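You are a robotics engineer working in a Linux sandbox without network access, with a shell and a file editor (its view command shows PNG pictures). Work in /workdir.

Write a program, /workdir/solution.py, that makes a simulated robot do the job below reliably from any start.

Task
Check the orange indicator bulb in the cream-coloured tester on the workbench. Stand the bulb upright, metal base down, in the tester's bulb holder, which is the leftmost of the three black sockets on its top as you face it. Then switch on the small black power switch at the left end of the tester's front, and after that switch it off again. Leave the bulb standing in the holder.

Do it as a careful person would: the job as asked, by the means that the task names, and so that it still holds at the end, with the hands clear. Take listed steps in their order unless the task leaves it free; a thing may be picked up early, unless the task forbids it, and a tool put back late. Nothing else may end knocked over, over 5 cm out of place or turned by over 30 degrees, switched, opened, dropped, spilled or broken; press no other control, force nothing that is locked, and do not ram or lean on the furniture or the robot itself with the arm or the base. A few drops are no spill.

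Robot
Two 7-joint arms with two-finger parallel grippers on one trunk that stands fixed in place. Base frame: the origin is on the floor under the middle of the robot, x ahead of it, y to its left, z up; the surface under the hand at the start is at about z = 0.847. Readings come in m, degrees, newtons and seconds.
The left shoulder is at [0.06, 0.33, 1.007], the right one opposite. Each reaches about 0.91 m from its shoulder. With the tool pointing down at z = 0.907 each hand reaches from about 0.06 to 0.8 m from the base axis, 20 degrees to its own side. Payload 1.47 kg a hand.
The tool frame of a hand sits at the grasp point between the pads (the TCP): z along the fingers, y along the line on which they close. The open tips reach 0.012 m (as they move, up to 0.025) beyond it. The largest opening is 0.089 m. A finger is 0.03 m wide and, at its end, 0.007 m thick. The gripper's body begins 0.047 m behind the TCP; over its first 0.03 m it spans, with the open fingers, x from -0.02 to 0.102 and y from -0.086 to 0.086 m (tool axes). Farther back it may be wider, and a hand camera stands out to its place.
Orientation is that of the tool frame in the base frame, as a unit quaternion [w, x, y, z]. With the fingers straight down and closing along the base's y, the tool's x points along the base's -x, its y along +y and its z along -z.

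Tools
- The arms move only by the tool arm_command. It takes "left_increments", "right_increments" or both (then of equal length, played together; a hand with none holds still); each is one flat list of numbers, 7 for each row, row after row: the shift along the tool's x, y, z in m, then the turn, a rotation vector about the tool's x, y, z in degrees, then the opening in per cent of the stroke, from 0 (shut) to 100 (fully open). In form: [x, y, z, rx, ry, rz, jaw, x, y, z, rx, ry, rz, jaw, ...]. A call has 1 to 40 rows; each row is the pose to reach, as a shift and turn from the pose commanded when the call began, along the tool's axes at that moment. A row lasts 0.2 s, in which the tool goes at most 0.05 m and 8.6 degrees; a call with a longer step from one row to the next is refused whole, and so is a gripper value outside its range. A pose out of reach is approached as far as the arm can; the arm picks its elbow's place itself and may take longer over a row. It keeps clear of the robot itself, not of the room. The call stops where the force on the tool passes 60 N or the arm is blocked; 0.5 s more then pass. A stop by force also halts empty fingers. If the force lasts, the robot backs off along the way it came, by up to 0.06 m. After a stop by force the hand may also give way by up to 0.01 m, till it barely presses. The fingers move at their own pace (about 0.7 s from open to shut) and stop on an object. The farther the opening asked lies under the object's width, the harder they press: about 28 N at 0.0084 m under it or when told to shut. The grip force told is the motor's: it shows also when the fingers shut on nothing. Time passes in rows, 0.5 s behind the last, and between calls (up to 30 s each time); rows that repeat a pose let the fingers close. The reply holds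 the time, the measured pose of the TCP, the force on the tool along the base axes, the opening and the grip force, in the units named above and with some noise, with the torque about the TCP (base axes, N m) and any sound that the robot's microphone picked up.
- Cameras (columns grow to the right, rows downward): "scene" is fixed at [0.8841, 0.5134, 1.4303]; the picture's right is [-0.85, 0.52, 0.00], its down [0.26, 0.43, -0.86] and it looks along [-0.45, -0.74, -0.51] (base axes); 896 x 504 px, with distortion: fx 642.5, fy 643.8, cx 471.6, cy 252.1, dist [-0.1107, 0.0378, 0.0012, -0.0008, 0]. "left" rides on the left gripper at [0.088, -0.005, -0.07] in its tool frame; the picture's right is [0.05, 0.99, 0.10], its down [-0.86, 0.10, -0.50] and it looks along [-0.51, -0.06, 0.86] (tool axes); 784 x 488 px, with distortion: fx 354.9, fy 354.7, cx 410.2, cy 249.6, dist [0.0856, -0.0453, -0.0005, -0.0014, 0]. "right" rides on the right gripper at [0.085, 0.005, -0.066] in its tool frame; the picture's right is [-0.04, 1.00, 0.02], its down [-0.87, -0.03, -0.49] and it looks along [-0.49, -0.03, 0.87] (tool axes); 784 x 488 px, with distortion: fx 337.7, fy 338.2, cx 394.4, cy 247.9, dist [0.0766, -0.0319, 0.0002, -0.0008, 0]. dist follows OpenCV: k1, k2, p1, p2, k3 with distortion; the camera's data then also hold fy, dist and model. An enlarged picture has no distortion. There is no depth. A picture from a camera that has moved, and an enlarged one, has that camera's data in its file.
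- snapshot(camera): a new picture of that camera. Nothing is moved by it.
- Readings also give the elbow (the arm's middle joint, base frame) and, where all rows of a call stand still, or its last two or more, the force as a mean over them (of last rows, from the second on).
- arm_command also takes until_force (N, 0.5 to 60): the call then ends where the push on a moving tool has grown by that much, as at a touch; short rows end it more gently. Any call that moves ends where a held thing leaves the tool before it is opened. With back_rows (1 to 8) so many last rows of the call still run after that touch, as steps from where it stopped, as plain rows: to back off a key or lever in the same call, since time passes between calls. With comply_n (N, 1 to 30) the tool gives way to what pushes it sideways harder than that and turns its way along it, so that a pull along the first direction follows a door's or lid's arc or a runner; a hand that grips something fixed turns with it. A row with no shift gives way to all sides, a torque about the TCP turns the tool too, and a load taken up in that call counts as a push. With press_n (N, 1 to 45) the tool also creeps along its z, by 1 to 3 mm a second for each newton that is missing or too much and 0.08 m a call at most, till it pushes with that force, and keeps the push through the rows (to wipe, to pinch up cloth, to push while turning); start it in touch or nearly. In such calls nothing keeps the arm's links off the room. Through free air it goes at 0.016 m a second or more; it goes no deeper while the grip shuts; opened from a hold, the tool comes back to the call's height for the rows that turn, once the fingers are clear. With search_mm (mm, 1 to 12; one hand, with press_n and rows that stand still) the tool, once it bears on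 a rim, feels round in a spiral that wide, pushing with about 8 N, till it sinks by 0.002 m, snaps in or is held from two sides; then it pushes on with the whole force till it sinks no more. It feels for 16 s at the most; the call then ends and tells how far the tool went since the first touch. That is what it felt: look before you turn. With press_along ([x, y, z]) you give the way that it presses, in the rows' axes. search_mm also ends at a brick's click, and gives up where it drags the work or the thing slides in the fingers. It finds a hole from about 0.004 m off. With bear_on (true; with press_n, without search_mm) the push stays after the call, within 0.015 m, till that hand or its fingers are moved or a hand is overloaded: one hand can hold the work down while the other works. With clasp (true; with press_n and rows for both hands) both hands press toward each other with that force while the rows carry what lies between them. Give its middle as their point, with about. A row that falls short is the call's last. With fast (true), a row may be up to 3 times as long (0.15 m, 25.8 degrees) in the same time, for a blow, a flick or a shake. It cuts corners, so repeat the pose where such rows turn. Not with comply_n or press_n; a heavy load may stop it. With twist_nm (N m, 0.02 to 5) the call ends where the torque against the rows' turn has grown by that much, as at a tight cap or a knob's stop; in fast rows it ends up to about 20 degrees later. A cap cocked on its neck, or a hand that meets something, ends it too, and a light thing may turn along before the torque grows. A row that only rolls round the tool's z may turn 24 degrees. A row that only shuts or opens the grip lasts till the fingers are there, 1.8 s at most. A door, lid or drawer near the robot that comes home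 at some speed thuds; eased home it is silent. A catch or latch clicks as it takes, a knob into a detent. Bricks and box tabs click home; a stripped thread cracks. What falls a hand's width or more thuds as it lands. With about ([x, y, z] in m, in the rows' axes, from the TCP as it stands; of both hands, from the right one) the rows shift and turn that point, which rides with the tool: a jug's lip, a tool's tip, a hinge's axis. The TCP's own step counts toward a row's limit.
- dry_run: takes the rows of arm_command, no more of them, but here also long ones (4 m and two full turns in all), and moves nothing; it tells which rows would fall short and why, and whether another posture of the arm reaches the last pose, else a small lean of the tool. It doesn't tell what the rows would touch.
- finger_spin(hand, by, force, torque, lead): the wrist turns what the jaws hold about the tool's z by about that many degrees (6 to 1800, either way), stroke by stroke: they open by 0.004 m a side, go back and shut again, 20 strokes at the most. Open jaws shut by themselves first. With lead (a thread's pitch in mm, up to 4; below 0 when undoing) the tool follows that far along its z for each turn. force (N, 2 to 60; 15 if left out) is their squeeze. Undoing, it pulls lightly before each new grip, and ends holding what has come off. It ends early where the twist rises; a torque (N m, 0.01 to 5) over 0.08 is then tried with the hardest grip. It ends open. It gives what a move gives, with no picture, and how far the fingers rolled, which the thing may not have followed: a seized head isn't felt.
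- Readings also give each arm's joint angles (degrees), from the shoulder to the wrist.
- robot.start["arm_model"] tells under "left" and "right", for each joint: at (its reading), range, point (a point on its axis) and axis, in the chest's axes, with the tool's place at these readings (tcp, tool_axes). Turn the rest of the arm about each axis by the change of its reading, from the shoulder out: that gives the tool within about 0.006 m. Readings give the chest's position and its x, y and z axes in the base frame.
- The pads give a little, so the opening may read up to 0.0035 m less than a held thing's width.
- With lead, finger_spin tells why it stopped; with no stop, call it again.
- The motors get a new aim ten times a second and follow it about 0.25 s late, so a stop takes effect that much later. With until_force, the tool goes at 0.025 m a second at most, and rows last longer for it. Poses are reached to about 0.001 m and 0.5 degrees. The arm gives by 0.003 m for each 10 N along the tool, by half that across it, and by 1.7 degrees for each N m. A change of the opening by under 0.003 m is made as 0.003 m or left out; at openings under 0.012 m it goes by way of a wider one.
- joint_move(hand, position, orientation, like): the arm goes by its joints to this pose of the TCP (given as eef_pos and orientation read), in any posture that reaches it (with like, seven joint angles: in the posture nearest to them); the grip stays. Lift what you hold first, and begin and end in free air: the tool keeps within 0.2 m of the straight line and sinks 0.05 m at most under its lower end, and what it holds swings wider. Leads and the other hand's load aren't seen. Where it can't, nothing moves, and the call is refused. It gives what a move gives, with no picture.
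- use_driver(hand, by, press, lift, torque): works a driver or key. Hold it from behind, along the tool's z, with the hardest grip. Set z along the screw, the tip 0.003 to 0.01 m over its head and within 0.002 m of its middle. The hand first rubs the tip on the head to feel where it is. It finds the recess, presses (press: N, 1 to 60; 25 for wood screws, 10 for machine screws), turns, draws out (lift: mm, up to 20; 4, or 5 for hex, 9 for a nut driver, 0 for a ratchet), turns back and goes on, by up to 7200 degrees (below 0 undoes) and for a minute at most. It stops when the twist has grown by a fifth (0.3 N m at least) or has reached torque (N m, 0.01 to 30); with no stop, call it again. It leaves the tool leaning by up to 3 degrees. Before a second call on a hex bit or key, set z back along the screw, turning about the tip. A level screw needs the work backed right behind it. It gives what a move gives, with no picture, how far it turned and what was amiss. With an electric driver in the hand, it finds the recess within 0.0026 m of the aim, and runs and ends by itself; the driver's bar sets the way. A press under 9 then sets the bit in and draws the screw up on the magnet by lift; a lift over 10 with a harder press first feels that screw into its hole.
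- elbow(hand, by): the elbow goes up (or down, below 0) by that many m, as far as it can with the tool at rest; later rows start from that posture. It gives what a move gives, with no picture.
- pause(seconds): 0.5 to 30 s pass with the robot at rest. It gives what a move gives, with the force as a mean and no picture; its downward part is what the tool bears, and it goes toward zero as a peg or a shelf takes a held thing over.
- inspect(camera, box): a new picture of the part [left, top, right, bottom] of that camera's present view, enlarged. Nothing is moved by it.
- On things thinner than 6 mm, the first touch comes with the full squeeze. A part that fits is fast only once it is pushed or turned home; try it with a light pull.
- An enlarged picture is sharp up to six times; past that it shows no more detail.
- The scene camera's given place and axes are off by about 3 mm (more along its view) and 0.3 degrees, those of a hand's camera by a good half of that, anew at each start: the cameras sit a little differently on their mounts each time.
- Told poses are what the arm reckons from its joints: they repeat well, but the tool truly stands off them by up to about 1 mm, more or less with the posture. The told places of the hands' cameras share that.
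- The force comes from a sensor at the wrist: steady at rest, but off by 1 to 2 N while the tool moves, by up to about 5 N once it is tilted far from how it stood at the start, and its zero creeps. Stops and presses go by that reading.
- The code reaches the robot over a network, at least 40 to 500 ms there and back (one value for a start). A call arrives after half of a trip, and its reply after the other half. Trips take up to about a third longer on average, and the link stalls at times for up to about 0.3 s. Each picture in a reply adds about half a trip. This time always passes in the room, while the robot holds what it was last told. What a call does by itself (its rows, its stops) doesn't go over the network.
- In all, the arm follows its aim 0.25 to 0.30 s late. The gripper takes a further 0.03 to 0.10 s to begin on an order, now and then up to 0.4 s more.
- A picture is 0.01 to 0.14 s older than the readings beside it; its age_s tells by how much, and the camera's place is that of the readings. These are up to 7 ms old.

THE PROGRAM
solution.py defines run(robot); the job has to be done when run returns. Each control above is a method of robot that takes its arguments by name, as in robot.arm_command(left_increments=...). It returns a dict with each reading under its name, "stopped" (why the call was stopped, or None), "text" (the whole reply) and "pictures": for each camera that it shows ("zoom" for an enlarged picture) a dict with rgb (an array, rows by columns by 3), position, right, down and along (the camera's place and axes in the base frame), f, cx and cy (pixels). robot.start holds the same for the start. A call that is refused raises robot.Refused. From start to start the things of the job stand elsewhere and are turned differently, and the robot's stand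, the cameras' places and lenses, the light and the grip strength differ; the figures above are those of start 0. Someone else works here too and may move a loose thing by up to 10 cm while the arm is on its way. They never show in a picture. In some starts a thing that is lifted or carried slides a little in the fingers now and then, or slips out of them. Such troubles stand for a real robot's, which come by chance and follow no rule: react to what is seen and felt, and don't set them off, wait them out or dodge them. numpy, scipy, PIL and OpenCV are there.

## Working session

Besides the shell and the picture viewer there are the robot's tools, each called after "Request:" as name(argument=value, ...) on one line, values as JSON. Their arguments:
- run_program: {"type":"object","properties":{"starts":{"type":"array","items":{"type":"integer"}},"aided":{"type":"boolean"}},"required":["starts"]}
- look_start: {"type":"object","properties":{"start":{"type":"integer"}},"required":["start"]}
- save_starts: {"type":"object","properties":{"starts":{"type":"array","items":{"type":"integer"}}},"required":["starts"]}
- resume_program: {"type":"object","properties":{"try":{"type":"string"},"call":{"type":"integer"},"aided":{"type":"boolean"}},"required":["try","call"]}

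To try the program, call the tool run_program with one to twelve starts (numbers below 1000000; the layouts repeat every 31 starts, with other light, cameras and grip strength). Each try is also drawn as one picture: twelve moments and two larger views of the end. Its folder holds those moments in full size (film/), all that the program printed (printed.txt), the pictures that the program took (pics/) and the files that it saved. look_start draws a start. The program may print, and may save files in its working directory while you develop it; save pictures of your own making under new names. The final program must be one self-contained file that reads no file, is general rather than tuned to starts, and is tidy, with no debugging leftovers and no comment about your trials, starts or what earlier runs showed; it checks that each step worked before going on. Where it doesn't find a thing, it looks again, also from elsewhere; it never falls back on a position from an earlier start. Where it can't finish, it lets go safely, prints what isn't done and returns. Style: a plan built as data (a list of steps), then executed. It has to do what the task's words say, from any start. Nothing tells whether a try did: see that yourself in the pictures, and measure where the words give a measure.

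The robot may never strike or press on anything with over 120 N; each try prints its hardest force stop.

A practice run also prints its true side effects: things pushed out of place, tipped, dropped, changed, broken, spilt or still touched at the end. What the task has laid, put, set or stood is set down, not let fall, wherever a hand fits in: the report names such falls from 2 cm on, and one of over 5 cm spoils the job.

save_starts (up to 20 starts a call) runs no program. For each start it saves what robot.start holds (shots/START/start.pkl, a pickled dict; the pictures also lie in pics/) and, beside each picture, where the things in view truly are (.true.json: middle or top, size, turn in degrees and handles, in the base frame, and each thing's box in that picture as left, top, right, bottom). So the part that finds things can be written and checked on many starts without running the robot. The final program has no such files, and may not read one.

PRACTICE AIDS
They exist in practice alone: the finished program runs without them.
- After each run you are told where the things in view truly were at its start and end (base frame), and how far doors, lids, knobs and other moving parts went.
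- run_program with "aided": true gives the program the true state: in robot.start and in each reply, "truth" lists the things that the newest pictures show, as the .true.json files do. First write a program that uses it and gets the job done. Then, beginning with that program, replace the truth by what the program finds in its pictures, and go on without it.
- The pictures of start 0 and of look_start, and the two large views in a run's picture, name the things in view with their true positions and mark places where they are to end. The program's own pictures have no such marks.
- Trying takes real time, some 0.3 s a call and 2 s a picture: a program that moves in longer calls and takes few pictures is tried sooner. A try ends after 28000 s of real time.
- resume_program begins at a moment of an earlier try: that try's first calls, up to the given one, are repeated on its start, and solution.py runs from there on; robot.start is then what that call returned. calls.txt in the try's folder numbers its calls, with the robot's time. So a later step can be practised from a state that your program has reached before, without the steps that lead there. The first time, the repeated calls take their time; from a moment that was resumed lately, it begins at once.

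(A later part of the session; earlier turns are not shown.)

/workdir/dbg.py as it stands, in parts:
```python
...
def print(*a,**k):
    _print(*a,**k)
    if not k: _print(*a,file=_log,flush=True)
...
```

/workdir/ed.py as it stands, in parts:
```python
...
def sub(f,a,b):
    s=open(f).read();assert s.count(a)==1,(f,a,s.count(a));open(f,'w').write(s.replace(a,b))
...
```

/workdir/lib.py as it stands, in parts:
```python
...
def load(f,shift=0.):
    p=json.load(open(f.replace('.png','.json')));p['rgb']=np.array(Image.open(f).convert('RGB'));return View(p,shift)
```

```bash
cd /workdir && sed -n 1,520p solution.py
```

```text
"""Check the orange indicator bulb in the cream-coloured tester.

One arm does the job while the other is parked.  Its camera measures the
tester, the switch and the bulb by fitting their outlines.  The job itself is
the list PLAN at the end of this file.  Lengths are in m, angles in degrees.
"""
import contextlib
import itertools
from collections import namedtuple
from functools import cached_property

import cv2
import numpy as np
from scipy.ndimage import binary_fill_holes, map_coordinates, uniform_filter1d
from scipy.optimize import least_squares
from scipy.spatial import ConvexHull
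from scipy.spatial.transform import Rotation

MM = 0.001
UP = np.array([0.0, 0.0, 1.0])


class Failed(Exception):
    """A step did not work."""


# ---------------------------------------------------------------- geometry

class Pose(namedtuple("Pose", "position axes")):
    """A frame in the base frame; its axes are the columns of a rotation matrix."""

    def place(self, points):
        """Base coordinates of points given in this frame."""
        return self.position + np.asarray(points) @ self.axes.T

    def local(self, points):
        """This frame's coordinates of points given in the base frame."""
        return (points - self.position) @ self.axes

    def shifted(self, shift):
        return Pose(self.position + shift, self.axes)

    def at_least(self, height):
        return self.shifted(max(0, height - self.position[2]) * UP)


def aimed(point, target, axes):
    """The pose with these axes that has one of its own points at a target."""
    return Pose(target - axes @ point, axes)


def mm(*values):
    return MM * np.array(values, float)


def unit(v):
    return v / np.linalg.norm(v, axis=-1, keepdims=True)


def turn(vector):
    """Rotation matrix of a rotation vector."""
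    return Rotation.from_rotvec(vector, degrees=True).as_matrix()


def turn_between(a, b):
    """The shortest rotation that takes direction a to direction b."""
    return Rotation.align_vectors(b, a)[0].as_matrix()


def turn_to(start, end):
    """Rotation vector from one pose to another, in the axes of the first."""
    return Rotation.from_matrix(start.axes.T @ end.axes).as_rotvec(degrees=True)


def tilt_of(pose):
    return np.degrees(np.arccos(np.clip(pose.axes[2, 2], -1, 1)))


def heading_of(v):
    return np.degrees(np.arctan2(v[1], v[0]))


def leaning(heading, lean):
    """Tool axes with the fingers swung from straight down toward a heading, camera on top."""
    return turn(heading * UP) @ turn([0, -lean, 0]) @ np.diag([1.0, -1.0, -1.0])


def block(low, high, bevel=0.0):
    """Corners of a box with bevelled edges, given in mm."""
    low, high = np.array(low, float), np.array(high, float)
    signs = np.array(list(itertools.product((-1, 1), repeat=3)))
    insets = bevel * (1 - np.eye(3))
    return MM * np.vstack([(low + high) / 2 + signs * ((high - low) / 2 - i) for i in insets])


def lathe(profile):
    """Points on a round body about z, given as (radius, height) pairs in mm."""
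    a = np.linspace(0, 2 * np.pi, 32, endpoint=False)
    return MM * np.vstack([np.c_[r * np.cos(a), r * np.sin(a), np.full(32, z)] for r, z in profile])


def within(body, points, margin):
    """Which points lie in a convex body grown by a margin; 2D points are tested from above."""
    faces = np.unique(ConvexHull(body[:, :points.shape[-1]]).equations, axis=0)
    return np.all(points @ faces[:, :-1].T < margin - faces[:, -1], -1)


def filled(bodies):
    """Points about 6 mm apart that fill the bodies' bounding boxes."""
    def grid(low, high):
        lines = [np.linspace(a, b, 2 + int((b - a) / 0.006)) for a, b in zip(low, high)]
        return np.stack(np.meshgrid(*lines), -1).reshape(-1, 3)

    return np.vstack([grid(body.min(0), body.max(0)) for body in bodies])


# ---------------------------------------------------------------- shapes

BENCH_GUESS = 0.847  # where the search for the bench's height begins

# The tester: origin on the floor of the bulb holder, x to its back, y to its left.
CASE = block((-70, -230, -88), (110, 50, -7), 5)
HOLDER = block((-17.4, -17.4, -8), (17.4, 17.4, 14), 1)
SOCKETS = [HOLDER,
           block((-12.8, -109.8, -8), (12.8, -70.2, 8), 1),
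           block((-25.3, -205.3, -8), (25.3, -154.7, 7), 1)]
CONTROLS = [block((-100, 6, -88), (-70, 24, -30)), block((-88, -205, -88), (-70, -175, -38))]
LEFT_MACHINE = [block((-70, 110, -88), (110, 700, 23), 10),  # its case, what is on top, its knobs
                block((-15, 125, -88), (110, 700, 85)),
                block((-98, 143, -88), (-70, 700, -22))]
RIGHT_MACHINE = [block((-70, -700, -88), (110, -330, -7)),  # the same, and its pump's handle
                 block((-35, -700, -88), (110, -365, 200)),
                 block((-125, -400, -88), (-70, -325, -25)),
                 block((-170, -540, -88), (-35, -485, 220))]
FIXTURES = [CASE, *SOCKETS, *CONTROLS, *LEFT_MACHINE, *RIGHT_MACHINE]
PIVOT = mm(-70, 15, -48)
LEVER = block((-28, -7, -4), (-2, 7, 4), 1.5)  # level, from the pivot
LEVER_OFF, LEVER_ON = 25.0, -25.0  # its angles over the level

# The bulb: origin in the middle of the glass at its widest, z from the base to the crown.
GLASS = lathe([(6.7, -16), (11.2, -7.5), (12.9, 0.5), (9, 11), (0, 14)])
BASE = lathe([(7.4, -34), (7.4, -16)])
BASE_TOP = lathe([(6, -16)])  # shines through the glass
FOOT = mm(0, 0, -34)
BULB_WIDTH, BULB_LENGTH = 0.026, 0.048

WIDEST = 0.0887  # the largest opening of the fingers


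def finger_reach(opening):
    """How far the fingertips lie beyond the TCP; they swing on links as they open."""
    return np.sqrt((55 * MM) ** 2 - (opening / 2 - 9 * MM) ** 2) - 30 * MM


def fingers(opening, margin=0.0):
    """The two pads and the plates behind them in the tool frame, grown by a margin in mm."""
    inner, tip = opening / 2 / MM + 1, finger_reach(opening) / MM
    arc = np.radians(np.arange(0, 360, 30))
    rounding = (4 + margin) * np.c_[np.cos(arc), 0 * arc, np.sin(arc)]
    core = itertools.product((-12.1, 12.1), (inner - margin, inner + 6.2 + margin),
                             (tip - 36, tip - 4))
    pad = MM * np.vstack([corner + rounding for corner in core])
    plate = block((-8.5 - margin, inner + 6, tip - 50),
                  (8.5 + margin, inner + 13 + margin, tip - 4 + margin), 2)
    return [part * [1, side, 1] for part in (pad, plate) for side in (1, -1)]




def hand(opening):
    """The whole hand in the tool frame: fingers, knuckles, camera, motor box and body."""
    half = opening / 2 / MM + 42
    return [*fingers(opening),
            block((-20, -half, -77), (20, half, -40)),
            block((60, -25, -85), (102, 25, -52)),
            block((-52, -25, -120), (-28, 25, -78)),
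            block((-35, -45, -220), (35, 45, -78))]


# ---------------------------------------------------------------- pictures

class View:
    """A picture together with its camera."""

    def __init__(self, picture, shift=0.0):
        self.rgb = picture["rgb"]
        self.position = np.array(picture["position"]) + shift
        self.axes = np.array([picture["right"], picture["down"], picture["along"]])
        self.focal = np.array([picture["f"], picture.get("fy", picture["f"])])
        self.centre = np.array([picture["cx"], picture["cy"]])
        self.dist = np.array(picture.get("dist", np.zeros(5)), float)
        self.clear = np.ones(self.rgb.shape[:2], np.uint8)

    def project(self, points):
        """Pixels of points; those well outside the field of view land far off the picture."""
        c = (np.asarray(points) - self.position) @ self.axes.T
        depth = np.maximum(c[..., 2], 1e-3)
        x, y = c[..., 0] / depth, c[..., 1] / depth
        k1, k2, p1, p2, k3 = self.dist
        r2 = np.minimum(x * x + y * y, 2.0)
        gain = 1 + r2 * (k1 + r2 * (k2 + r2 * k3)) + np.clip(2 * (p1 * y + p2 * x), -0.1, 0.1)
        return np.stack([x * gain + p2 * r2, y * gain + p1 * r2], -1) * self.focal + self.centre

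    def scale(self, point):
        """Pixels to the metre at a point."""
        return self.focal[0] / max((point - self.position) @ self.axes[2], 1e-3)

    def silhouette(self, bodies):
        """Mask of the pixels that convex bodies take up."""
        mask = np.zeros_like(self.clear)
        for corners in bodies:
            pixels = np.clip(self.project(corners), -5000, 5000).round().astype(np.int32)
            cv2.fillConvexPoly(mask, cv2.convexHull(pixels), 1)
        return mask

    def hide(self, bodies):
        """Leave out of all measurements what these bodies cover."""
        self.clear[self.silhouette(bodies) > 0] = 0

    def shows(self, pixels):
        return sample(self.clear, pixels, order=0) > 0

    def read(self, channel, points):
        """A channel's values at points (0 where they are not seen), and which are seen."""
        pixels = self.project(points)
        seen = self.shows(pixels)
        return sample(channel, pixels) * seen, seen

    @cached_property
    def smooth(self):
        return cv2.GaussianBlur(self.rgb.astype(np.float32), (0, 0), 0.8)

    @cached_property
    def dark(self):
        return -np.log(self.smooth.mean(2) + 40)

    @cached_property
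    def balanced(self):
        """Red, green and blue with the colour cast taken out."""
        pixels = self.smooth[::4, ::4].reshape(-1, 3) + 1
        cast = np.median(pixels / pixels.mean(1, keepdims=True), 0)
        return np.moveaxis(self.smooth / cast, 2, 0)

    @cached_property
    def warmth(self):
        red, _, blue = self.balanced
        return (red - blue) / (red + blue + 30)

    @cached_property
    def amber(self):
        return 3 * np.clip(self.warmth, 0, 0.18)

    @cached_property
    def yellow(self):
        _, green, blue = self.balanced
        return np.log(np.maximum(green - 0.65 * blue, 0) + 30)

    @cached_property
    def orange(self):
        red, green, blue = self.balanced
        hue = (green - blue) / np.maximum(red - blue, 1)
        match = np.clip((self.warmth - 0.2) / 0.3, 0, 1) * np.clip(3 - abs(hue - 0.42) / 0.08, 0, 1)
        return np.maximum(match, binary_fill_holes(match > 0.6) & (match <= 0.6))

    @cached_property
    def busy(self):
        """1 on things, which have sharp edges, and 0 on the bare bench."""
        edges = np.uint8(np.hypot(*np.gradient(self.dark)) > 0.022)
        edges = cv2.morphologyEx(edges, cv2.MORPH_OPEN, np.ones((2, 2)))
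        disc = cv2.getStructuringElement(cv2.MORPH_ELLIPSE, (25, 25))
        return np.float32(binary_fill_holes(cv2.morphologyEx(edges, cv2.MORPH_CLOSE, disc)))


def sample(image, pixels, order=1):
    return map_coordinates(image, [pixels[..., 1], pixels[..., 0]], order=order)


Edges = namedtuple("Edges", "view part mix pixels normals scale tried")
Fit = namedtuple("Fit", "values support")


def trace_edges(view, parts, index, reach):
    """Find, across the expected outline of one part, where its look ends in the picture."""
    corners, look = parts[index]
    pixels = view.project(corners)
    scale = view.scale(corners.mean(0))
    hull = cv2.convexHull(pixels.astype(np.float32), returnPoints=False).ravel()
    loop = np.r_[hull, hull[0]]
    sides = np.diff(pixels[loop], axis=0)
    way = np.r_[0, np.cumsum(np.linalg.norm(sides, axis=1))]
    spots = np.interp((np.arange(72) + 0.5) / 72 * way[-1], way, np.arange(len(loop)))
    side, share = spots.astype(int), (spots % 1)[:, None]
    pick = np.eye(len(corners))
    mix = pick[loop[side]] * (1 - share) + pick[loop[side + 1]] * share
    points = view.project(mix @ corners)
    normals = unit(sides[side][:, ::-1] * [1, -1])
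    normals *= np.sign(np.sum(normals * (points - pixels.mean(0)), 1))[:, None]

    span = min(reach * scale, 80) + 2
    steps = np.arange(-span, span, 0.25)
    lines = points[:, None] + steps[:, None] * normals[:, None]
    alike = view.silhouette(c for i, (c, k) in enumerate(parts) if k == look and i != index)
    usable = view.shows(lines).all(1) & (sample(alike, points, order=0) == 0)
    profile = sample(getattr(view, look), lines)
    drop = uniform_filter1d(-np.gradient(profile, 0.25, axis=1), 5, axis=1)
    best = (drop * (1 - 0.5 * (steps / span) ** 2)).argmax(1)
    rows = np.arange(len(points))
    found = usable & (drop[rows, best] > 0.012)
    return Edges(view, index, mix[found], lines[rows, best][found], normals[found], scale,
                 usable.sum())


def fit_outlines(views, model, guess, spread, reaches):
    """Adjust a model's values till its outlines lie on the edges in the pictures.

    model(values) lists convex parts as (corners, look); look names the picture
    channel that is high inside the part.  spread tells how far the guess may be
    off, reaches how far to search in each round (mm).  The result's support is,
    for each part, the share of its visible outline that was met.
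    """
    def gaps(edges, parts):
        offsets = edges.view.project(edges.mix @ parts[edges.part][0]) - edges.pixels
        return np.sum(offsets * edges.normals, 1) / max(0.3 * MM * edges.scale, 0.5)

    def residuals(x):
        parts = model(guess + x * spread)
        return np.concatenate([x] + [gaps(e, parts) for e in traced])

    guess, spread = np.array(guess, float), np.array(spread, float)
    x = np.zeros(len(guess))
    parts = model(guess)
    for reach in reaches:
        traced = [trace_edges(v, parts, i, reach * MM) for v in views for i in range(len(parts))]
        x = least_squares(residuals, x, loss="cauchy", f_scale=max(1.0, reach / 2)).x
        parts = model(guess + x * spread)
    met, tried = np.zeros(len(parts)), np.zeros(len(parts))
    for edges in traced:
        met[edges.part] += np.sum(np.abs(gaps(edges, parts)) < 2.5)
        tried[edges.part] += edges.tried
    return Fit(guess + x * spread, met / np.maximum(tried, 30))


# ---------------------------------------------------------------- finding things

CELL = 5 * MM
GROUND = np.moveaxis(np.mgrid[0.05:1.15:CELL, -0.8:0.8:CELL, 0:1][..., 0], 0, 2)
PATCH = np.moveaxis(np.mgrid[-50:51, -50:51, 0:1][..., 0], 0, 2) * CELL


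def total(image, kernel):
    """At each cell of a map, the sum of its neighbours weighted by a kernel."""
    return cv2.filter2D(np.float32(image), -1, np.float32(kernel), borderType=cv2.BORDER_CONSTANT)


def spot_tester(views):
    """Rough pose of the tester: a pale top with three dark sockets in a row."""
    def covered(body, yaw, margin):
        return within(body, (PATCH @ turn(yaw * UP))[..., :2], margin)

    def likeness(dark, seen, top, sockets):
        area, inside = total(seen, top) + 1, total(seen, sockets) + 0.1
        mean, share = total(dark, top) / area, inside / area
        variance = total(dark * dark, top) / area - mean ** 2 + 0.02
        agreement = total(dark, sockets) / area - mean * share
        return agreement / np.sqrt(variance * share * (1 - share)) * inside / sockets.sum()

    found = []
    for height in BENCH_GUESS - CASE[:, 2].min() + mm(-24, -12, 0, 12, 24):
        maps = [view.read(view.dark - view.dark.mean(), GROUND + height * UP) for view in views]
        for yaw in range(-36, 37, 6):
            sockets = sum(covered(socket, yaw, 2 * MM) for socket in SOCKETS)
            score = sum(likeness(*pair, covered(CASE, yaw, -10 * MM), sockets) for pair in maps)
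            best = np.unravel_index(score.argmax(), score.shape)
            found.append((score[best], Pose(GROUND[best] + height * UP, turn(yaw * UP))))
    score, pose = max(found, key=lambda pair: pair[0])
    return pose if score > 0.4 else None


def spot_bulb(views, heights, near, doubted=()):
    """Rough middle of the bulb's glass: an orange spot of its size, at one of these heights."""
    def distance(point):
        return np.linalg.norm((GROUND - point)[..., :2], axis=2)

    def likeness(orange, seen):
        around = total(orange, ring) / (total(seen, ring) + 1)
        return total(orange, core) / core.sum() - 2 * around - 0.15 * seen

    radius = np.linalg.norm(PATCH, axis=2) / MM
    core, ring = radius < 11, (radius > 24) & (radius < 38)
    doubt = 0.5 * distance(near) + sum(0.6 * (distance(point) < 0.03) for point in doubted)
    found = []
    for height in heights:
        score = sum(likeness(*v.read(v.orange, GROUND + height * UP)) for v in views) - doubt
        best = np.unravel_index(score.argmax(), score.shape)
        found.append((score[best], GROUND[best] + height * UP))
    score, point = max(found, key=lambda pair: pair[0])
    return point if score > 0.25 else None


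def overlap(view, bulb):
    """How well the bulb at this pose covers what is amber in the picture."""
    return np.sum((view.amber - 0.3)[view.silhouette([bulb.place(GLASS), bulb.place(BASE)]) > 0])


def fit_camera(view, tool, opening):
    """How far a hand's camera sits from its told place, by the look of its own fingers."""
    def model(shift):
        return [(tool.place(part - shift), "dark") for part in fingers(opening)]

    fits = [fit_outlines([view], model, guess, mm(4, 4, 4), (4, 3, 2, 1))
            for guess in (mm(0, 0, 0), mm(-2, 0, 4), mm(2, 0, -4))]
    fit = max(fits, key=lambda f: f.support[:2].sum())
    return Fit(fit.values, fit.support[:2].min())


def fit_bulb(views, guess, tilt, reaches, parts=((GLASS, "amber"), (BASE, "amber"))):
    """The bulb's pose by its outline, from a guess whose tilt may be off by that much."""
    def pose(values):
        return Pose(guess.position + values[:3], guess.axes @ turn([*values[3:], 0]))

    def model(values):
        return [(pose(values).place(corners), look) for corners, look in parts]

    fit = fit_outlines(views, model, np.zeros(5), [reaches[0] * MM] * 3 + [tilt] * 2, reaches)
    return Fit(pose(fit.values), fit.support)


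def fit_bulb_from_above(view, guess):
    """The bulb's pose in a view onto its crown; its base shows beside the glass or through it."""
    def glow(axes):
        shades, _ = view.read(view.yellow, Pose(middle, axes).place(disc))
        return np.percentile(shades, (10, 50)).sum()

    middle = fit_bulb([view], guess, 3, (8, 4, 2)).values.position
    beside = fit_bulb([view], Pose(middle, guess.axes), 8, (6, 3, 2, 1))
    disc = np.vstack([BASE_TOP * [share, share, 1] for share in (0.5, 0.85)])
    tilts = guess.axes @ turn(np.mgrid[-40:41:4, -40:41:4, 0:1].reshape(3, -1).T)
    through = fit_bulb([view], Pose(middle, max(tilts, key=glow)), 6, (2, 1.5, 1),
                       ((GLASS, "amber"), (BASE, "amber"), (BASE_TOP, "yellow")))
    return max(through, beside, key=lambda fit: fit.support[-1])


def fit_tester(views, guess, reaches):
    """The tester's pose by the outlines of its sockets."""
    def pose(values):
        return Pose(guess.position + values[:3], turn(values[3] * UP) @ guess.axes)

    def model(values):
        return [(pose(values).place(socket * (1 + values[4])), "dark") for socket in SOCKETS]

    fit = fit_outlines(views, model, np.zeros(5), [reaches[0] * MM] * 3 + [4, 0.002], reaches)
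    return Fit(pose(fit.values), fit.support.mean())


def lever_pose(tester, angle):
    return Pose(tester.place(PIVOT), tester.axes @ turn([0, angle, 0]))


def fit_lever(view, tester):
    """The angle of the switch's lever."""
    def model(values):
        return [(lever_pose(tester, values[0]).place(LEVER) + values[1:], "dark")]

    fits = [fit_outlines([view], model, [angle, 0, 0, 0], [8, *mm(0.5, 0.5, 0.5)], (4, 2, 1))
            for angle in np.linspace(LEVER_ON, LEVER_OFF, 5)]
    fit = max(fits, key=lambda f: f.support[0])
    return Fit(fit.values[0], fit.support[0])


# ---------------------------------------------------------------- the arm

class Arm:
    """One arm with its gripper and camera."""

    def __init__(self, robot, side):
        start = robot.start
        self.robot, self.side, self.reply = robot, side, start
        self.model = start["arm_model"][side]
        self.chest = Pose(np.array(start["chest position"]), np.array(start["chest axes"]).T)
        self.shoulder = self.chest.place(self.model["point"][0])
        self.first_pose, self.first_view = self.pose, View(start["pictures"][side])
        self.camera_shift = np.zeros(3)
        self.opening = WIDEST

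    def reading(self, name):
        return np.array(self.reply[f"{self.side}_{name}"])

    @property
    def pose(self):
        axes = Rotation.from_quat(np.roll(self.reading("orientation"), -1)).as_matrix()
        return Pose(self.reading("eef_pos"), axes)

    @property
    def width(self):
        return float(self.reading("gripper_width"))

    def heading_to(self, point):
        return heading_of(point - self.shoulder)

    def pose_at(self, joints):
        """The tool's pose at these joint angles."""
        position, axes = np.array(self.model["tcp"]), np.array(self.model["tool_axes"]).T
        turns = turn(self.model["axis"] * (joints - self.model["at"])[:, None])
        for point, rotation in zip(self.model["point"][::-1], turns[::-1]):
            position, axes = point + rotation @ (position - point), rotation @ axes
        return Pose(self.chest.place(position), self.chest.axes @ axes)

    def posture(self, pose):
        """Joint angles that reach a pose with the elbow up, or None."""
        def misses(joints):
            reached = self.pose_at(joints)
            return np.r_[(reached.position - pose.position) / MM, 3 * turn_to(reached, pose),
                         (joints - easy) * [0.03, 0.002, 0.004, 0.002, 0.006, 0.002, 0.004]]

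        swing = self.heading_to(pose.position) * self.model["axis"][0][2]
        limits = np.array(self.model["range"]).T + [[8], [-8]]
        limits[0, 3] = 20  # the elbow stays a little bent
        for roll in (0, 120, -120):
            easy = np.clip([swing, 10, 0, 110, 0, 30, roll], *limits)
            result = least_squares(misses, easy, bounds=limits, max_nfev=50)
```

```bash
cd /workdir && sed -n 520,1031p solution.py
```

```text
            result = least_squares(misses, easy, bounds=limits, max_nfev=50)
            if np.linalg.norm(result.fun[:6]) < 2:
                return result.x
        return None

    def reaches(self, *poses):
        return all(self.posture(pose) is not None for pose in poses)

    def command(self, rows, **options):
        jaw = np.full(len(rows), 100 * min(self.opening / WIDEST, 1))
        options[f"{self.side}_increments"] = np.c_[rows, jaw].ravel().tolist()
        self.reply = self.robot.arm_command(**options)

    def slide(self, pose, step=0.03, **options):
        """Go straight toward a pose; tells whether something stopped the hand."""
        shift, rotation = self.pose.local(pose.position), turn_to(self.pose, pose)
        count = min(40, 1 + int(max(np.linalg.norm(shift) / step, np.linalg.norm(rotation) / 7)))
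        self.command(np.linspace(0, np.r_[shift, rotation], count + 1)[1:], **options)
        return self.reply["stopped"] is not None

    def expect(self, pose):
        misses = self.pose.position - pose.position, turn_to(self.pose, pose)
        if np.any(np.linalg.norm(misses, axis=1) > (5 * MM, 3)):
            raise Failed(self.reply["stopped"] or "the hand did not get where it was sent")

    def move(self, pose, **options):
        """Go straight to a pose through free air."""
        self.slide(pose, **options)
        self.expect(pose)

    def rise_to(self, height):
        if self.pose.position[2] < height - 2 * MM:
            self.slide(self.pose.at_least(height), step=0.02)

    def swing(self, pose):
        """Go to a pose high in free air: by the joints, a long way in halves, or else straight."""
        now, joints = self.reading("joint angles"), self.posture(pose)
        if joints is None:
            raise Failed("the place is out of reach")
        stops = [(pose, joints)]
        if abs(joints - now).max() > 90:
            halfway = (now + joints) / 2
            stops.insert(0, (self.pose_at(halfway).at_least(pose.position[2]), halfway))
        for stop, like in stops:
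            try:
                self.reply = self.robot.joint_move(
                    hand=self.side, position=stop.position.tolist(), like=like.tolist(),
                    orientation=np.roll(Rotation.from_matrix(stop.axes).as_quat(), 1).tolist())
            except self.robot.Refused:
                self.slide(stop)
        self.expect(pose)

    def grip(self, opening):
        if opening != self.opening:
            self.opening = opening
            self.command(np.zeros((2, 6)))

    def view(self, picture, margin=1.5):
        """A picture of this hand's camera as it stands now, with the fingers left out."""
        view = View(picture, self.pose.axes @ self.camera_shift)
        if margin is not None:
            view.hide(self.pose.place(part) for part in fingers(self.width, margin))
        return view

    def look(self):
        return self.view(self.robot.snapshot(camera=self.side)["pictures"][self.side])

    def look_at(self, point, size, margin=1.5):
        """An enlarged picture, about that size from top to bottom, around a point."""
        point = self.first_pose.place(self.pose.local(point))
        frame = np.array(self.first_view.rgb.shape[1::-1])
        half = frame / 2 * np.clip(size * self.first_view.scale(point) / frame[1], 1 / 6, 1)
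        middle = np.clip(self.first_view.project(point), half, frame - half)
        box = np.r_[middle - half, middle + half].astype(int).tolist()
        return self.view(self.robot.inspect(camera=self.side, box=box)["pictures"]["zoom"], margin)


# ---------------------------------------------------------------- the job

LEAN = 45  # with this lean the hand's camera looks straight down on what the fingers hold
AROUND_BULB, AROUND_LEVER = 0.038, 0.020  # openings of the fingers
SLACK = 0.009  # how much wider than the bulb they open among other things

# hold: where the middle of the glass is in the tool frame; width: what the fingers close on.
Grasp = namedtuple("Grasp", "hold axes width")


class Job:
    """The robot and what it has found out so far."""

    def __init__(self, robot):
        self.robot = robot
        self.arms = [Arm(robot, side) for side in ("left", "right")]
        self.arm = None
        pictures = robot.start["pictures"]
        self.views = [View(pictures["scene"])] + [a.view(pictures[a.side], 4) for a in self.arms]
        self.lookouts = itertools.cycle([(0.58, 0.05), (0.42, -0.15), (0.58, -0.2), (0.55, 0.25)])
        self.tester = None  # its pose
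        self.bulb = None  # its pose when last seen
        self.false_spots = []  # orange spots that turned out to be no bulb
        self.grasp = None  # the way chosen to take the bulb
        self.leeway = 25  # how much more cramped than the best one a grasp in reach may be
        self.taken_at = None  # the tool's pose as it took the bulb, for as long as it holds it
        self.in_hand = None  # the bulb's pose in the tool frame

    @property
    def bench(self):
        return BENCH_GUESS if self.tester is None else self.tester.place(CASE)[:, 2].min()

    @property
    def cruise(self):
        return self.bench + 0.2

    @property
    def holds_bulb(self):
        return self.taken_at is not None and self.arm.width > self.arm.opening + 1.5 * MM

    def travel(self, pose):
        """Go to a pose: up to the cruising height, across and down."""
        self.arm.rise_to(self.cruise)
        self.arm.swing(pose.at_least(self.cruise))
        if pose.position[2] < self.cruise:
            self.arm.move(pose)

    def clear_of_fixtures(self, points, margin):
        if self.tester is None:
            return True
        points = self.tester.local(points)
        return not any(within(body, points, margin).any() for body in FIXTURES)

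    def hover(self, point, offset):
        """Bring the hand near a point; the offset is in mm: outward, to the left and up."""
        heading, body = self.arm.heading_to(point), filled(hand(WIDEST))
        for short, lean in itertools.product((0, 50, 100, 150), (LEAN, 55, 30, 15)):
            position = point + turn(heading * UP) @ (mm(*offset) - mm(short, 0, 0))
            pose = Pose(position, leaning(heading, lean))
            if self.clear_of_fixtures(pose.place(body), 5 * MM) and self.arm.reaches(pose):
                return self.travel(pose)
        raise Failed("the hand cannot get near enough")

    def look_around(self):
        scene = self.robot.snapshot(camera="scene")["pictures"]["scene"]
        self.views = [View(scene), self.arm.look()]

    def other_arm(self, arm):
        return self.arms[1 - self.arms.index(arm)]

    def work_with(self, arm):
        """Swing the other arm aside and bring this one's camera over the bench."""
        if arm is self.arm:
            return
        idle = self.other_arm(arm)
        heading = 65 * np.sign(idle.shoulder[1])
        swing = turn((heading - idle.heading_to(idle.pose.position)) * UP)
        aside = idle.shoulder + turn(heading * UP) @ [0.33, 0, 0.2]
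        if idle.slide(Pose(aside, swing @ idle.pose.axes)):
            raise Failed("the idle arm could not be moved aside")
        self.arm = arm
        self.hover(np.array([0.5, 0, self.bench]), (0, 0, 280))


def look_elsewhere(job):
    job.work_with(job.arm or job.arms[0])
    job.hover(np.array([*next(job.lookouts), job.bench]), (0, 0, 280))
    job.look_around()


def find_tester(job):
    job.tester = spot_tester(job.views)
    if job.tester is None:
        raise Failed("the tester is not in view")


def ready_arm(job):
    """Take the first arm that reaches over the holder."""
    holder = job.tester.position
    able = [arm for arm in job.arms if arm.reaches(
        Pose(holder + 0.02 * unit(holder - arm.shoulder), leaning(arm.heading_to(holder), LEAN))
        .at_least(job.cruise))]
    if not able:
        raise Failed("neither arm reaches the holder")
    job.work_with(able[0])


def align_camera(job):
    arm = job.arm
    arm.camera_shift = np.zeros(3)
    fit = fit_camera(arm.look_at(arm.pose.position, 0.09, None), arm.pose, arm.width)
    if fit.support < 0.55:
        raise Failed("the fingers do not stand out in the picture")
    arm.camera_shift = fit.values


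def measure_tester(job):
    views = []
    for offset in ((-90, -70, 150), (-50, 10, 60)):
        job.hover(job.tester.position, offset)
        views.append(job.arm.look())
        fit = fit_tester(views, job.tester, (20, 10, 5, 2))
        if fit.support < 0.6:
            raise Failed("its three sockets are not where they seemed to be")
        job.tester = fit.values
    views.append(job.arm.look_at(job.tester.position, 0.09))
    job.tester = fit_tester(views, job.tester, (3, 2, 1)).values


def find_bulb(job):
    """Spot the bulb, then measure how it stands or lies from two sides."""
    arm, top = job.arm, job.tester.place(CASE)[:, 2].max()
    heights = [floor + rise for floor in (job.bench, top) for rise in mm(13, 24, 34)]
    spot = spot_bulb(job.views, heights, (job.bulb or job.tester).position, job.false_spots)
    if spot is None:
        job.false_spots = job.false_spots[1:]
        raise Failed("the bulb is not in view")
    views = []
    for offset in ((-60, 55, 150), (-60, -55, 150)):
        job.hover(spot, offset)
        views.append(arm.look_at(spot, 0.2))
    middle = spot_bulb(views, np.arange(job.bench + 0.01, top + 0.06, 0.006), spot)
    if middle is not None:
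        poses = [turn(heading * UP) @ turn([0, tilt, 0])
                 for tilt in (0, 45, 82, 110) for heading in range(0, 360, 15)]
        axes = max(poses, key=lambda a: sum(overlap(v, Pose(middle, a)) for v in views))
        fit = fit_bulb(views, Pose(middle, axes), 10, (6, 4, 2, 1.5))
        if fit.support[0] > 0.6:
            job.bulb, job.views, job.false_spots = fit.values, views, []
            return
    job.false_spots.append(spot)
    raise Failed("there is no bulb where it seemed to be")


def clutter(job, points):
    """How many of these points may lie in things other than the bulb, by the last pictures."""
    taken = np.ones(len(points))
    for view in job.views:
        bulb = view.silhouette(job.bulb.place(1.2 * part) for part in (GLASS, BASE))
        taken *= 1 - view.read(1 - view.busy * (1 - bulb), points)[0]
    return taken.sum()


def crowding(job, grasp):
    """How much the hand at this grasp is in the way of other things; inf if it would strike."""
    pose, opening = aimed(grasp.hold, job.bulb.position, grasp.axes), grasp.width + SLACK
    points = pose.place(filled(hand(opening) + fingers(grasp.width)))
    if points[:, 2].min() < job.bench + MM or not job.clear_of_fixtures(points, 1.5 * MM):
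        return np.inf
    points = np.vstack([points, pose.place(filled(fingers(opening, 5)))])
    return clutter(job, points[points[:, 2] < job.bench + 0.05])


def grasps(job):
    """The ways to take the bulb, each with its drawback; by its ends only to move it aside."""
    axis = job.bulb.axes[:, 2]
    tilt, facing = tilt_of(job.bulb), job.arm.heading_to(job.bulb.position)
    if tilt < 30:
        for swing, lean, off in itertools.product(range(-90, 91, 10), range(20, 61, 5),
                                                  range(-8, 9, 4)):
            hold = mm(off, 0, 14 + 0.6 * abs(off))
            yield (abs(swing) / 10 + abs(lean - LEAN) / 2 + 2 * abs(off),
                   Grasp(hold, leaning(facing + swing, lean), BULB_WIDTH))
        return
    for skew, lean, off in itertools.product((-15, 0, 15), range(48, 79, 6), (-7, 0, 7)):
        yield (2 * abs(skew) + abs(lean - 60) + 3 * abs(off),
               Grasp(mm(off, 0, 18.5), leaning(heading_of(axis) + skew, lean - tilt), BULB_WIDTH))
    for side, lean, off in itertools.product((-1, 1), (0, 15, 30), (-10, -5, 0, 5, 10)):
        yield (80 + 2 * abs(off), Grasp(mm(off, 10 * side, 14),
                                        leaning(heading_of(axis) + 90 * side, lean), BULB_LENGTH))


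def choose_grasp(job):
    """Of the least cramped grasps, take one that the arm reaches both here and at the holder."""
    rated = sorted(((cost + crowding(job, grasp), grasp) for cost, grasp in grasps(job)),
                   key=lambda pair: pair[0])
    for grasp in (grasp for cost, grasp in rated if cost < rated[0][0] + job.leeway):
        job.in_hand = Pose(grasp.hold, grasp.axes.T @ job.bulb.axes)
        poses = [aimed(grasp.hold, job.bulb.position, grasp.axes)]
        if grasp.width == BULB_WIDTH:
            poses.append(standing_at(job, job.tester.position))
        if job.arm.reaches(*(pose.at_least(job.cruise) for pose in poses), *poses):
            job.grasp = grasp
            return
    raise Failed("this arm has no way to take the bulb")


def see_bulb_again(job):
    view = job.arm.look_at(job.bulb.position, 0.09)
    fit = fit_bulb([view], job.bulb, 2, (4, 2, 1))
    if fit.support[0] < 0.6:
        raise Failed("the bulb is no longer where it was")


def pick_bulb(job):
    arm, (hold, axes, width) = job.arm, job.grasp
    pose = aimed(hold, job.bulb.position, axes)
    job.travel(pose.shifted(0.09 * UP))
    arm.grip(width + SLACK)
    see_bulb_again(job)
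    arm.move(pose, step=0.005, until_force=5)
    see_bulb_again(job)
    arm.grip(width - 0.006)
    job.taken_at = arm.pose
    expect_held(job)
    arm.rise_to(job.cruise)
    expect_held(job)


def expect_held(job):
    if not job.holds_bulb:
        raise Failed("the bulb is not between the fingers")


def check_hold(job):
    if job.grasp.width != BULB_WIDTH:
        raise Failed("there was room only to take it by its ends")


def see_held_bulb(job):
    """Measure how the bulb sits in the fingers; gives its foot in the tester's frame."""
    expect_held(job)
    tool = job.arm.pose
    guess = Pose(tool.place(job.in_hand.position), tool.axes @ job.in_hand.axes)
    fit = fit_bulb_from_above(job.arm.look_at(guess.position, 0.07, None), guess)
    if fit.support[0] < 0.5:
        raise Failed("the bulb cannot be made out between the fingers")
    job.bulb = fit.values if fit.support[-1] > 0.55 else Pose(fit.values.position, guess.axes)
    job.in_hand = Pose(tool.local(job.bulb.position), tool.axes.T @ job.bulb.axes)
    return job.tester.local(job.bulb.place(FOOT))


def standing_at(job, foot):
    """The tool's pose that has the held bulb upright with its foot at a point."""
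    axis = job.in_hand.axes[:, 2]
    axes = leaning(job.arm.heading_to(foot), np.degrees(np.arctan2(axis[0], -axis[2])))
    return aimed(job.in_hand.place(FOOT), foot, turn_between(axes @ axis, UP) @ axes)


def line_up(job, aim):
    """Bring the held bulb upright with its foot at a point of the tester's frame."""
    for _ in range(5):
        miss = see_held_bulb(job) - aim
        if np.all(abs(miss) < mm(0.8, 0.8, 2)) and tilt_of(job.bulb) < 2:
            return
        job.arm.slide(standing_at(job, job.tester.place(aim)), 0.005, until_force=5)


def insert_bulb(job):
    """Lower the bulb till it bears; if that is on the holder's rim, try a little to one side."""
    arm, over_rim = job.arm, HOLDER[:, 2].max() * UP + mm(0, 0, 6)
    job.travel(standing_at(job, job.tester.place(over_rim + mm(0, 0, 20))))
    for aside in [(0, 0), *itertools.product((0, 3, -3), repeat=2)]:
        line_up(job, over_rim + mm(*aside, 0))
        arm.slide(arm.pose.shifted(-over_rim - mm(0, 0, 3)), 0.002, until_force=3)
        foot = see_held_bulb(job)
        if np.all(abs(foot) < mm(5, 5, 10)) and tilt_of(job.bulb) < 10:
            return
        arm.slide(arm.pose.shifted(over_rim - foot[2] * UP), 0.005)
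    raise Failed("the bulb's base does not go into the holder")


def release_bulb(job):
    job.arm.grip(AROUND_BULB)
    job.taken_at = None
    job.arm.move(job.arm.pose.shifted(0.06 * UP), step=0.012)


def check_bulb(job):
    """The glass is over the holder's middle and at that height only if the bulb stands in it."""
    seated = job.tester.shifted(-FOOT)
    job.hover(seated.position, (-10, 0, 70))
    job.arm.grip(AROUND_BULB)
    view = job.arm.look_at(seated.position, 0.08)
    fit = fit_bulb([view], seated, 1, (8, 4, 2, 1), [(GLASS, "amber")])
    if fit.support[0] < 0.6 or np.any(abs(seated.local(fit.values.position)) > mm(6, 6, 8)):
        raise Failed("the bulb does not stand in the holder")


def at_lever(job, point, offset, lean):
    """The tool's pose that has one of its points at this offset, in mm, from the lever's pivot."""
    return aimed(point, job.tester.place(PIVOT + mm(*offset)), job.tester.axes @ leaning(0, lean))


def lever_angle(job):
    """Look at the switch from one side, or else from the other."""
    for place in (mm(-165, -105, 30), mm(-165, 125, 30)):
        job.travel(Pose(job.tester.place(place), job.tester.axes @ leaning(0, 35)))
        fit = fit_lever(job.arm.look_at(job.tester.place(PIVOT + mm(-14, 0, 0)), 0.08), job.tester)
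        if fit.support > 0.6:
            return fit.values
    raise Failed("the switch cannot be made out")


def switch_on(job):
    """Press the lever's end down with the tips of the shut fingers, bit by bit, till it clicks."""
    arm, tips = job.arm, finger_reach(0) * UP
    arm.grip(0.0)
    job.travel(at_lever(job, tips, (-23, -3, 45), 22))
    arm.slide(at_lever(job, tips, (-23, -3, 17), 22), 0.007)
    for way in mm(12, *[3] * 8):
        stopped = arm.slide(arm.pose.shifted(way * job.tester.axes @ [-0.33, 0, -0.94]), 0.003)
        if stopped or "click" in str(arm.reply.get("heard")):
            break
    if lever_angle(job) > LEVER_ON + 7:
        raise Failed("the lever is not down")


def switch_off(job):
    """Pinch the lever by its sides and roll it up round its pivot, stroke by stroke.

    The strokes are short, as the bulb stands behind the hand and other things before it;
    they grow only if the lever keeps springing back.
    """
    arm = job.arm
    for lean in (33, 33, 33, 38, 43):
        pinch = at_lever(job, mm(0, 0, 17), (-22, 0, -10), lean)
        arm.grip(AROUND_LEVER)
        job.travel(pinch.shifted(0.05 * UP))
        arm.move(pinch, step=0.005, until_force=6)
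        arm.grip(0.0)
        arm.slide(arm.pose.shifted(8 * MM * UP), 0.004)
        arm.slide(at_lever(job, pinch.local(job.tester.place(PIVOT)), (0, 0, 0), 16), 0.002)
        arm.grip(AROUND_LEVER)
        if lever_angle(job) > LEVER_OFF - 3:
            return
    raise Failed("the lever is not up")


def let_go(job):
    """Put the bulb back down if it is held, open the fingers and lift the hand."""
    arm = job.arm
    if arm is None:
        return
    if job.holds_bulb:
        with contextlib.suppress(Failed):
            job.travel(job.taken_at.shifted(0.04 * UP))
        drop = arm.pose.position[2] - job.taken_at.position[2] + 8 * MM
        arm.slide(arm.pose.shifted(-drop * UP), 0.002, until_force=3)
        arm.grip(job.grasp.width + SLACK)
    job.taken_at = None
    arm.grip(max(arm.opening, AROUND_LEVER))
    arm.rise_to(job.cruise)
    arm.grip(WIDEST)


def look_again(job):
    let_go(job)
    job.hover(job.bulb.position, (-60, 0, 200))
    job.look_around()


def lay_aside(job):
    """Put the bulb down a little way off, where there is the most room around it."""
    around = PATCH[np.linalg.norm(PATCH, axis=2) < 0.05]
    shifts = (turn(heading * UP) @ [0.05, 0, 0] for heading in range(0, 360, 20))
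    shift = min(shifts, key=lambda shift: clutter(job, job.bulb.position + shift + around))
    job.bulb, job.taken_at = job.bulb.shifted(shift), job.taken_at.shifted(shift)
    look_again(job)


def change_arms(job):
    job.leeway *= 2
    job.work_with(job.other_arm(job.arm))


def withdraw(job):
    job.hover(job.tester.position, (-200, 0, 200))


Step = namedtuple("Step", "goal action remedy resume")

PLAN = [
    Step("find the tester", find_tester, look_elsewhere, find_tester),
    Step("get an arm ready", ready_arm, look_elsewhere, find_tester),
    Step("align the hand's camera", align_camera, look_elsewhere, align_camera),
    Step("measure the tester", measure_tester, look_elsewhere, find_tester),
    Step("find the bulb", find_bulb, look_elsewhere, find_bulb),
    Step("choose a grasp", choose_grasp, change_arms, align_camera),
    Step("pick up the bulb", pick_bulb, look_again, find_bulb),
    Step("hold the bulb by its sides", check_hold, lay_aside, find_bulb),
    Step("stand the bulb in the holder", insert_bulb, look_again, align_camera),
    Step("let go of the bulb", release_bulb, let_go, check_bulb),
    Step("see that the bulb stands", check_bulb, look_again, find_bulb),
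    Step("switch the tester on", switch_on, let_go, switch_on),
    Step("switch the tester off", switch_off, let_go, switch_off),
    Step("see that the bulb still stands", check_bulb, look_again, find_bulb),
    Step("take the hand away", withdraw, let_go, withdraw),
]
SETBACKS_ALLOWED = 12


def run(robot):
    """Work through the plan; after a setback apply the step's remedy and resume where it says."""
    job, index, remedy = Job(robot), 0, None
    for _ in range(SETBACKS_ALLOWED):
        try:
            if remedy:
                remedy(job)
                remedy = None
            while index < len(PLAN):
                PLAN[index].action(job)
                index += 1
            print("Done: the bulb stands in the holder; the tester was switched on and off.")
            return
        except (Failed, robot.Refused) as setback:
            step = PLAN[index]
            print(f"Could not {'recover' if remedy else step.goal}: {setback}")
            if remedy:
                remedy = let_go
            else:
                index, remedy = [s.action for s in PLAN].index(step.resume), step.remedy
    with contextlib.suppress(Failed, robot.Refused):
        let_go(job)
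    print("Not done: " + ", ".join(step.goal for step in PLAN[index:]))
```

```bash
cd /workdir && cat ed.py && cat build.py && python - <<'E'
import pickle,glob
s=pickle.load(open(sorted(glob.glob('shots/*/start.pkl'))[0],'rb'))
print(s['arm_model']['left']['range'],s['arm_model']['right']['range'])
E
grep -n -B6 'def hand' src/b_shapes.py; ls shots; cat runs/028_start93/log.txt | head -60
```

```text
import re
def sub(f,a,b):
    s=open(f).read();assert s.count(a)==1,(f,a,s.count(a));open(f,'w').write(s.replace(a,b))
def redef(f,name,new,indent=''):
    s=open(f).read()
    m=re.search(rf'^{indent}def {name}\(.*?(?=^\n+(?:{indent}\S|\S)|\Z)',s,re.S|re.M);assert m,name
    open(f,'w').write(s[:m.start()]+new.strip('\n')+'\n'+s[m.end():])
A,B,C,D,E,F=['src/'+n+'.py' for n in('a_geom','b_shapes','c_view','d_find','e_arm','f_job')]
import glob,sys,re
s='\n\n\n'.join(open(f).read().strip() for f in sorted(glob.glob('src/*.py')))+'\n'
if len(sys.argv)>1 and sys.argv[1]=='final':
    s=''.join(l for l in s.splitlines(True) if not re.match(r'\s*(DEBUG\.append|LOG)\(',l))
else:
    s+=open('dbg.py').read().replace('#HOOK',''.join(open(f).read() for f in sys.argv[1:]))
open('solution.py','w').write(s);compile(s,'solution.py','exec');print(len(s.splitlines()),'lines')
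[[-175.0, 175.0], [-116.0, 118.0], [-175.0, 175.0], [-3.0, 181.0], [-175.0, 175.0], [-95.0, 178.0], [-175.0, 175.0]] [[-175.0, 175.0], [-116.0, 118.0], [-175.0, 175.0], [-3.0, 181.0], [-175.0, 175.0], [-95.0, 178.0], [-175.0, 175.0]]
48-                  (8.5 + margin, inner + 13 + margin, tip - 4 + margin), 2)
49-    return [part * [1, side, 1] for part in (pad, plate) for side in (1, -1)]
50-
51-
52-
53-
54:def hand(opening):
0
1
10
11
12
13
14
15
2
3
4
5
6
7
8
9
find_tester 0
   spot_tester [770. -55. 935.]
ready_arm 0
     swing 8.90 [0.447, 0.042, 1.127] [ 44 -17  -7 116  -2  58 -71]
     swing 11.10 [0.5, 0.0, 1.127] [ 33 -15   4 127   3  23  -2]
align_camera 11.10
   fit_camera [ 0.8 -3.1 -1.1] 84.00
measure_tester 11.10
     swing 12.90 [0.658, -0.074, 1.085] [ 34  20   0  93 -10  23  14]
   fit_tester [775.7 -59.7 936.7] -5.03 89.00 err [ 0.7 -1.7  1.7] -5.00
     swing 14.20 [0.737, -0.027, 1.049] [27 30  1 83  1 22 -2]
   fit_tester [775.6 -59.4 935.7] -4.72 76.00 err [ 0.6 -1.4  0.7] -5.00
   fit_tester [775.7 -59.4 935.2] -4.68 77.00 err [ 0.7 -1.4  0.2] -5.00
     swing 19.30 [0.397, 0.047, 1.047] [ 40 -34   1 163   1  -4   0]
     swing 20.20 [0.397, 0.047, 1.047] [ 40 -34   1 163   1  -4   0]
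NEAR 0.44 55 ok[-34. 163.  -3.] ok[ -3. 169. -42.]
     swing 24.90 [0.397, 0.047, 1.047] [ 41 -34  -1 155  -2  14   2]
     swing 25.70 [0.397, 0.047, 1.047] [ 40 -34   0 155   0  14   0]
NEAR 0.44 45 ok[-34. 155.  14.] ok[-11. 166. -20.]
     swing 30.70 [0.397, 0.047, 1.047] [ 40 -28   0 142   0  36   0]
     swing 31.50 [0.397, 0.047, 1.047] [ 40 -28   0 142   0  36   0]
NEAR 0.44 30 ok[-29. 142.  36.] ok[-14. 156.   8.]
     swing 36.30 [0.397, 0.047, 1.047] [ 39 -19   1 128   0  57   0]
     swing 37.10 [0.397, 0.047, 1.047] [ 39 -19   1 128   0  57   0]
NEAR 0.44 15 ok[-19. 128.  57.] ok[-10. 143.  32.]
     swing 42.70 [0.351, 0.086, 1.047] [ 40 -53   0 172   1   6  -1]
     swing 43.50 [0.351, 0.086, 1.047] [ 40 -53   0 172   1   6  -1]
NEAR 0.38 55 ok[-53. 172.   6.] ok[-58. 173. -71.]
     swing 48.40 [0.351, 0.086, 1.047] [ 40 -51   1 164   0  21   0]
     swing 49.20 [0.351, 0.086, 1.047] [ 40 -51   1 164   0  21   0]
NEAR 0.38 45 ok[-51. 164.  22.] ok[-24. 173. -22.]
     swing 54.00 [0.351, 0.086, 1.047] [ 39 -42   0 151   1  41   0]
     swing 54.80 [0.351, 0.086, 1.047] [ 39 -42   0 151   1  41   0]
NEAR 0.38 30 ok[-42. 151.  41.] ok[-28. 167.  11.]
     swing 59.80 [0.351, 0.086, 1.047] [ 38 -32   1 137   1  59  -1]
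     swing 60.60 [0.351, 0.086, 1.047] [ 38 -32   1 137   1  59  -1]
NEAR 0.38 15 ok[-31. 137.  59.] ok[-23. 155.  33.]
     swing 66.30 [0.305, 0.124, 1.047] [  8 -88  33 174  67  47 -42]
     swing 67.20 [0.305, 0.124, 1.047] [  9 -87  32 174  65  45 -42]
NEAR 0.32 55 ok[-97. 173.  62.] FAIL[-46. 173.   6.] the hand did not get where it was sent
     swing 73.90 [0.305, 0.124, 1.047] [ 40 -71   0 171   1  35  -1]
     swing 74.70 [0.305, 0.124, 1.047] [ 40 -71   0 171   1  35  -1]
NEAR 0.32 45 ok[-71. 171.  35.] ok[-38. 173.  -8.]
     swing 81.10 [0.305, 0.124, 1.047] [ 39 -58   1 158   1  50   0]
     swing 81.90 [0.305, 0.124, 1.047] [ 39 -58   0 158   1  50   0]
NEAR 0.32 30 ok[-58. 158.  50.] ok[-56. 173.  36.]
     swing 86.80 [0.305, 0.124, 1.047] [ 40 -45   0 145   0  64   0]
     swing 87.70 [0.305, 0.124, 1.047] [ 40 -44   0 145   0  64   0]
NEAR 0.32 15 ok[-45. 145.  64.] ok[-38. 165.  38.]
NEAR 0.26 55 none none
     swing 93.40 [0.259, 0.163, 1.047] [ 14 -97  16 173  35  62 -26]
NEAR 0.26 45 ok[-97. 173.  63.] none
     swing 94.90 [0.259, 0.163, 1.047] [ 39 -75   0 163   1  62  -1]
NEAR 0.26 30 ok[-75. 163.  62.] none
     swing 96.10 [0.259, 0.163, 1.047] [ 39 -59   1 151   1  72  -1]
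     swing 97.00 [0.259, 0.163, 1.047] [ 39 -59   1 151   1  72  -1]
NEAR 0.26 15 ok[-59. 151.  72.] ok[-59. 173.  52.]
     swing 103.00 [0.157, 0.275, 1.047] [-34 -82 -10 157  25 116 -47]
     swing 109.90 [0.213, 0.201, 1.047] [ -14  -77   -8  165 -138  -64  113]
NEAR 0.20 55 ok[-108.  167.  161.] none
```

```bash
cd /workdir && python - <<'X'
from ed import *
sub(B,"for side in (1, -1)]\n\n\n\n\ndef hand","for side in (1, -1)]\n\n\ndef hand")
sub(E,"""        limits[0, 3] = 20  # the elbow stays a little bent
""","""        limits[0, 1] = -65  # the upper arm does not lean far back
        limits[0, 3] = 20  # the elbow stays a little bent
""")
X
python build.py final && awk 'length>100' solution.py | wc -l; grep -n 'LOG\|DEBUG\|truth\|open(' solution.py; python -m pyflakes solution.py 2>&1 | head; python -m pycodestyle --max-line-length=100 solution.py 2>&1 | head; cp solution.py /tmp/final_v2.py
```

```text
1030 lines
0
python3.13: No module named pyflakes
python3.13: No module named pycodestyle
```

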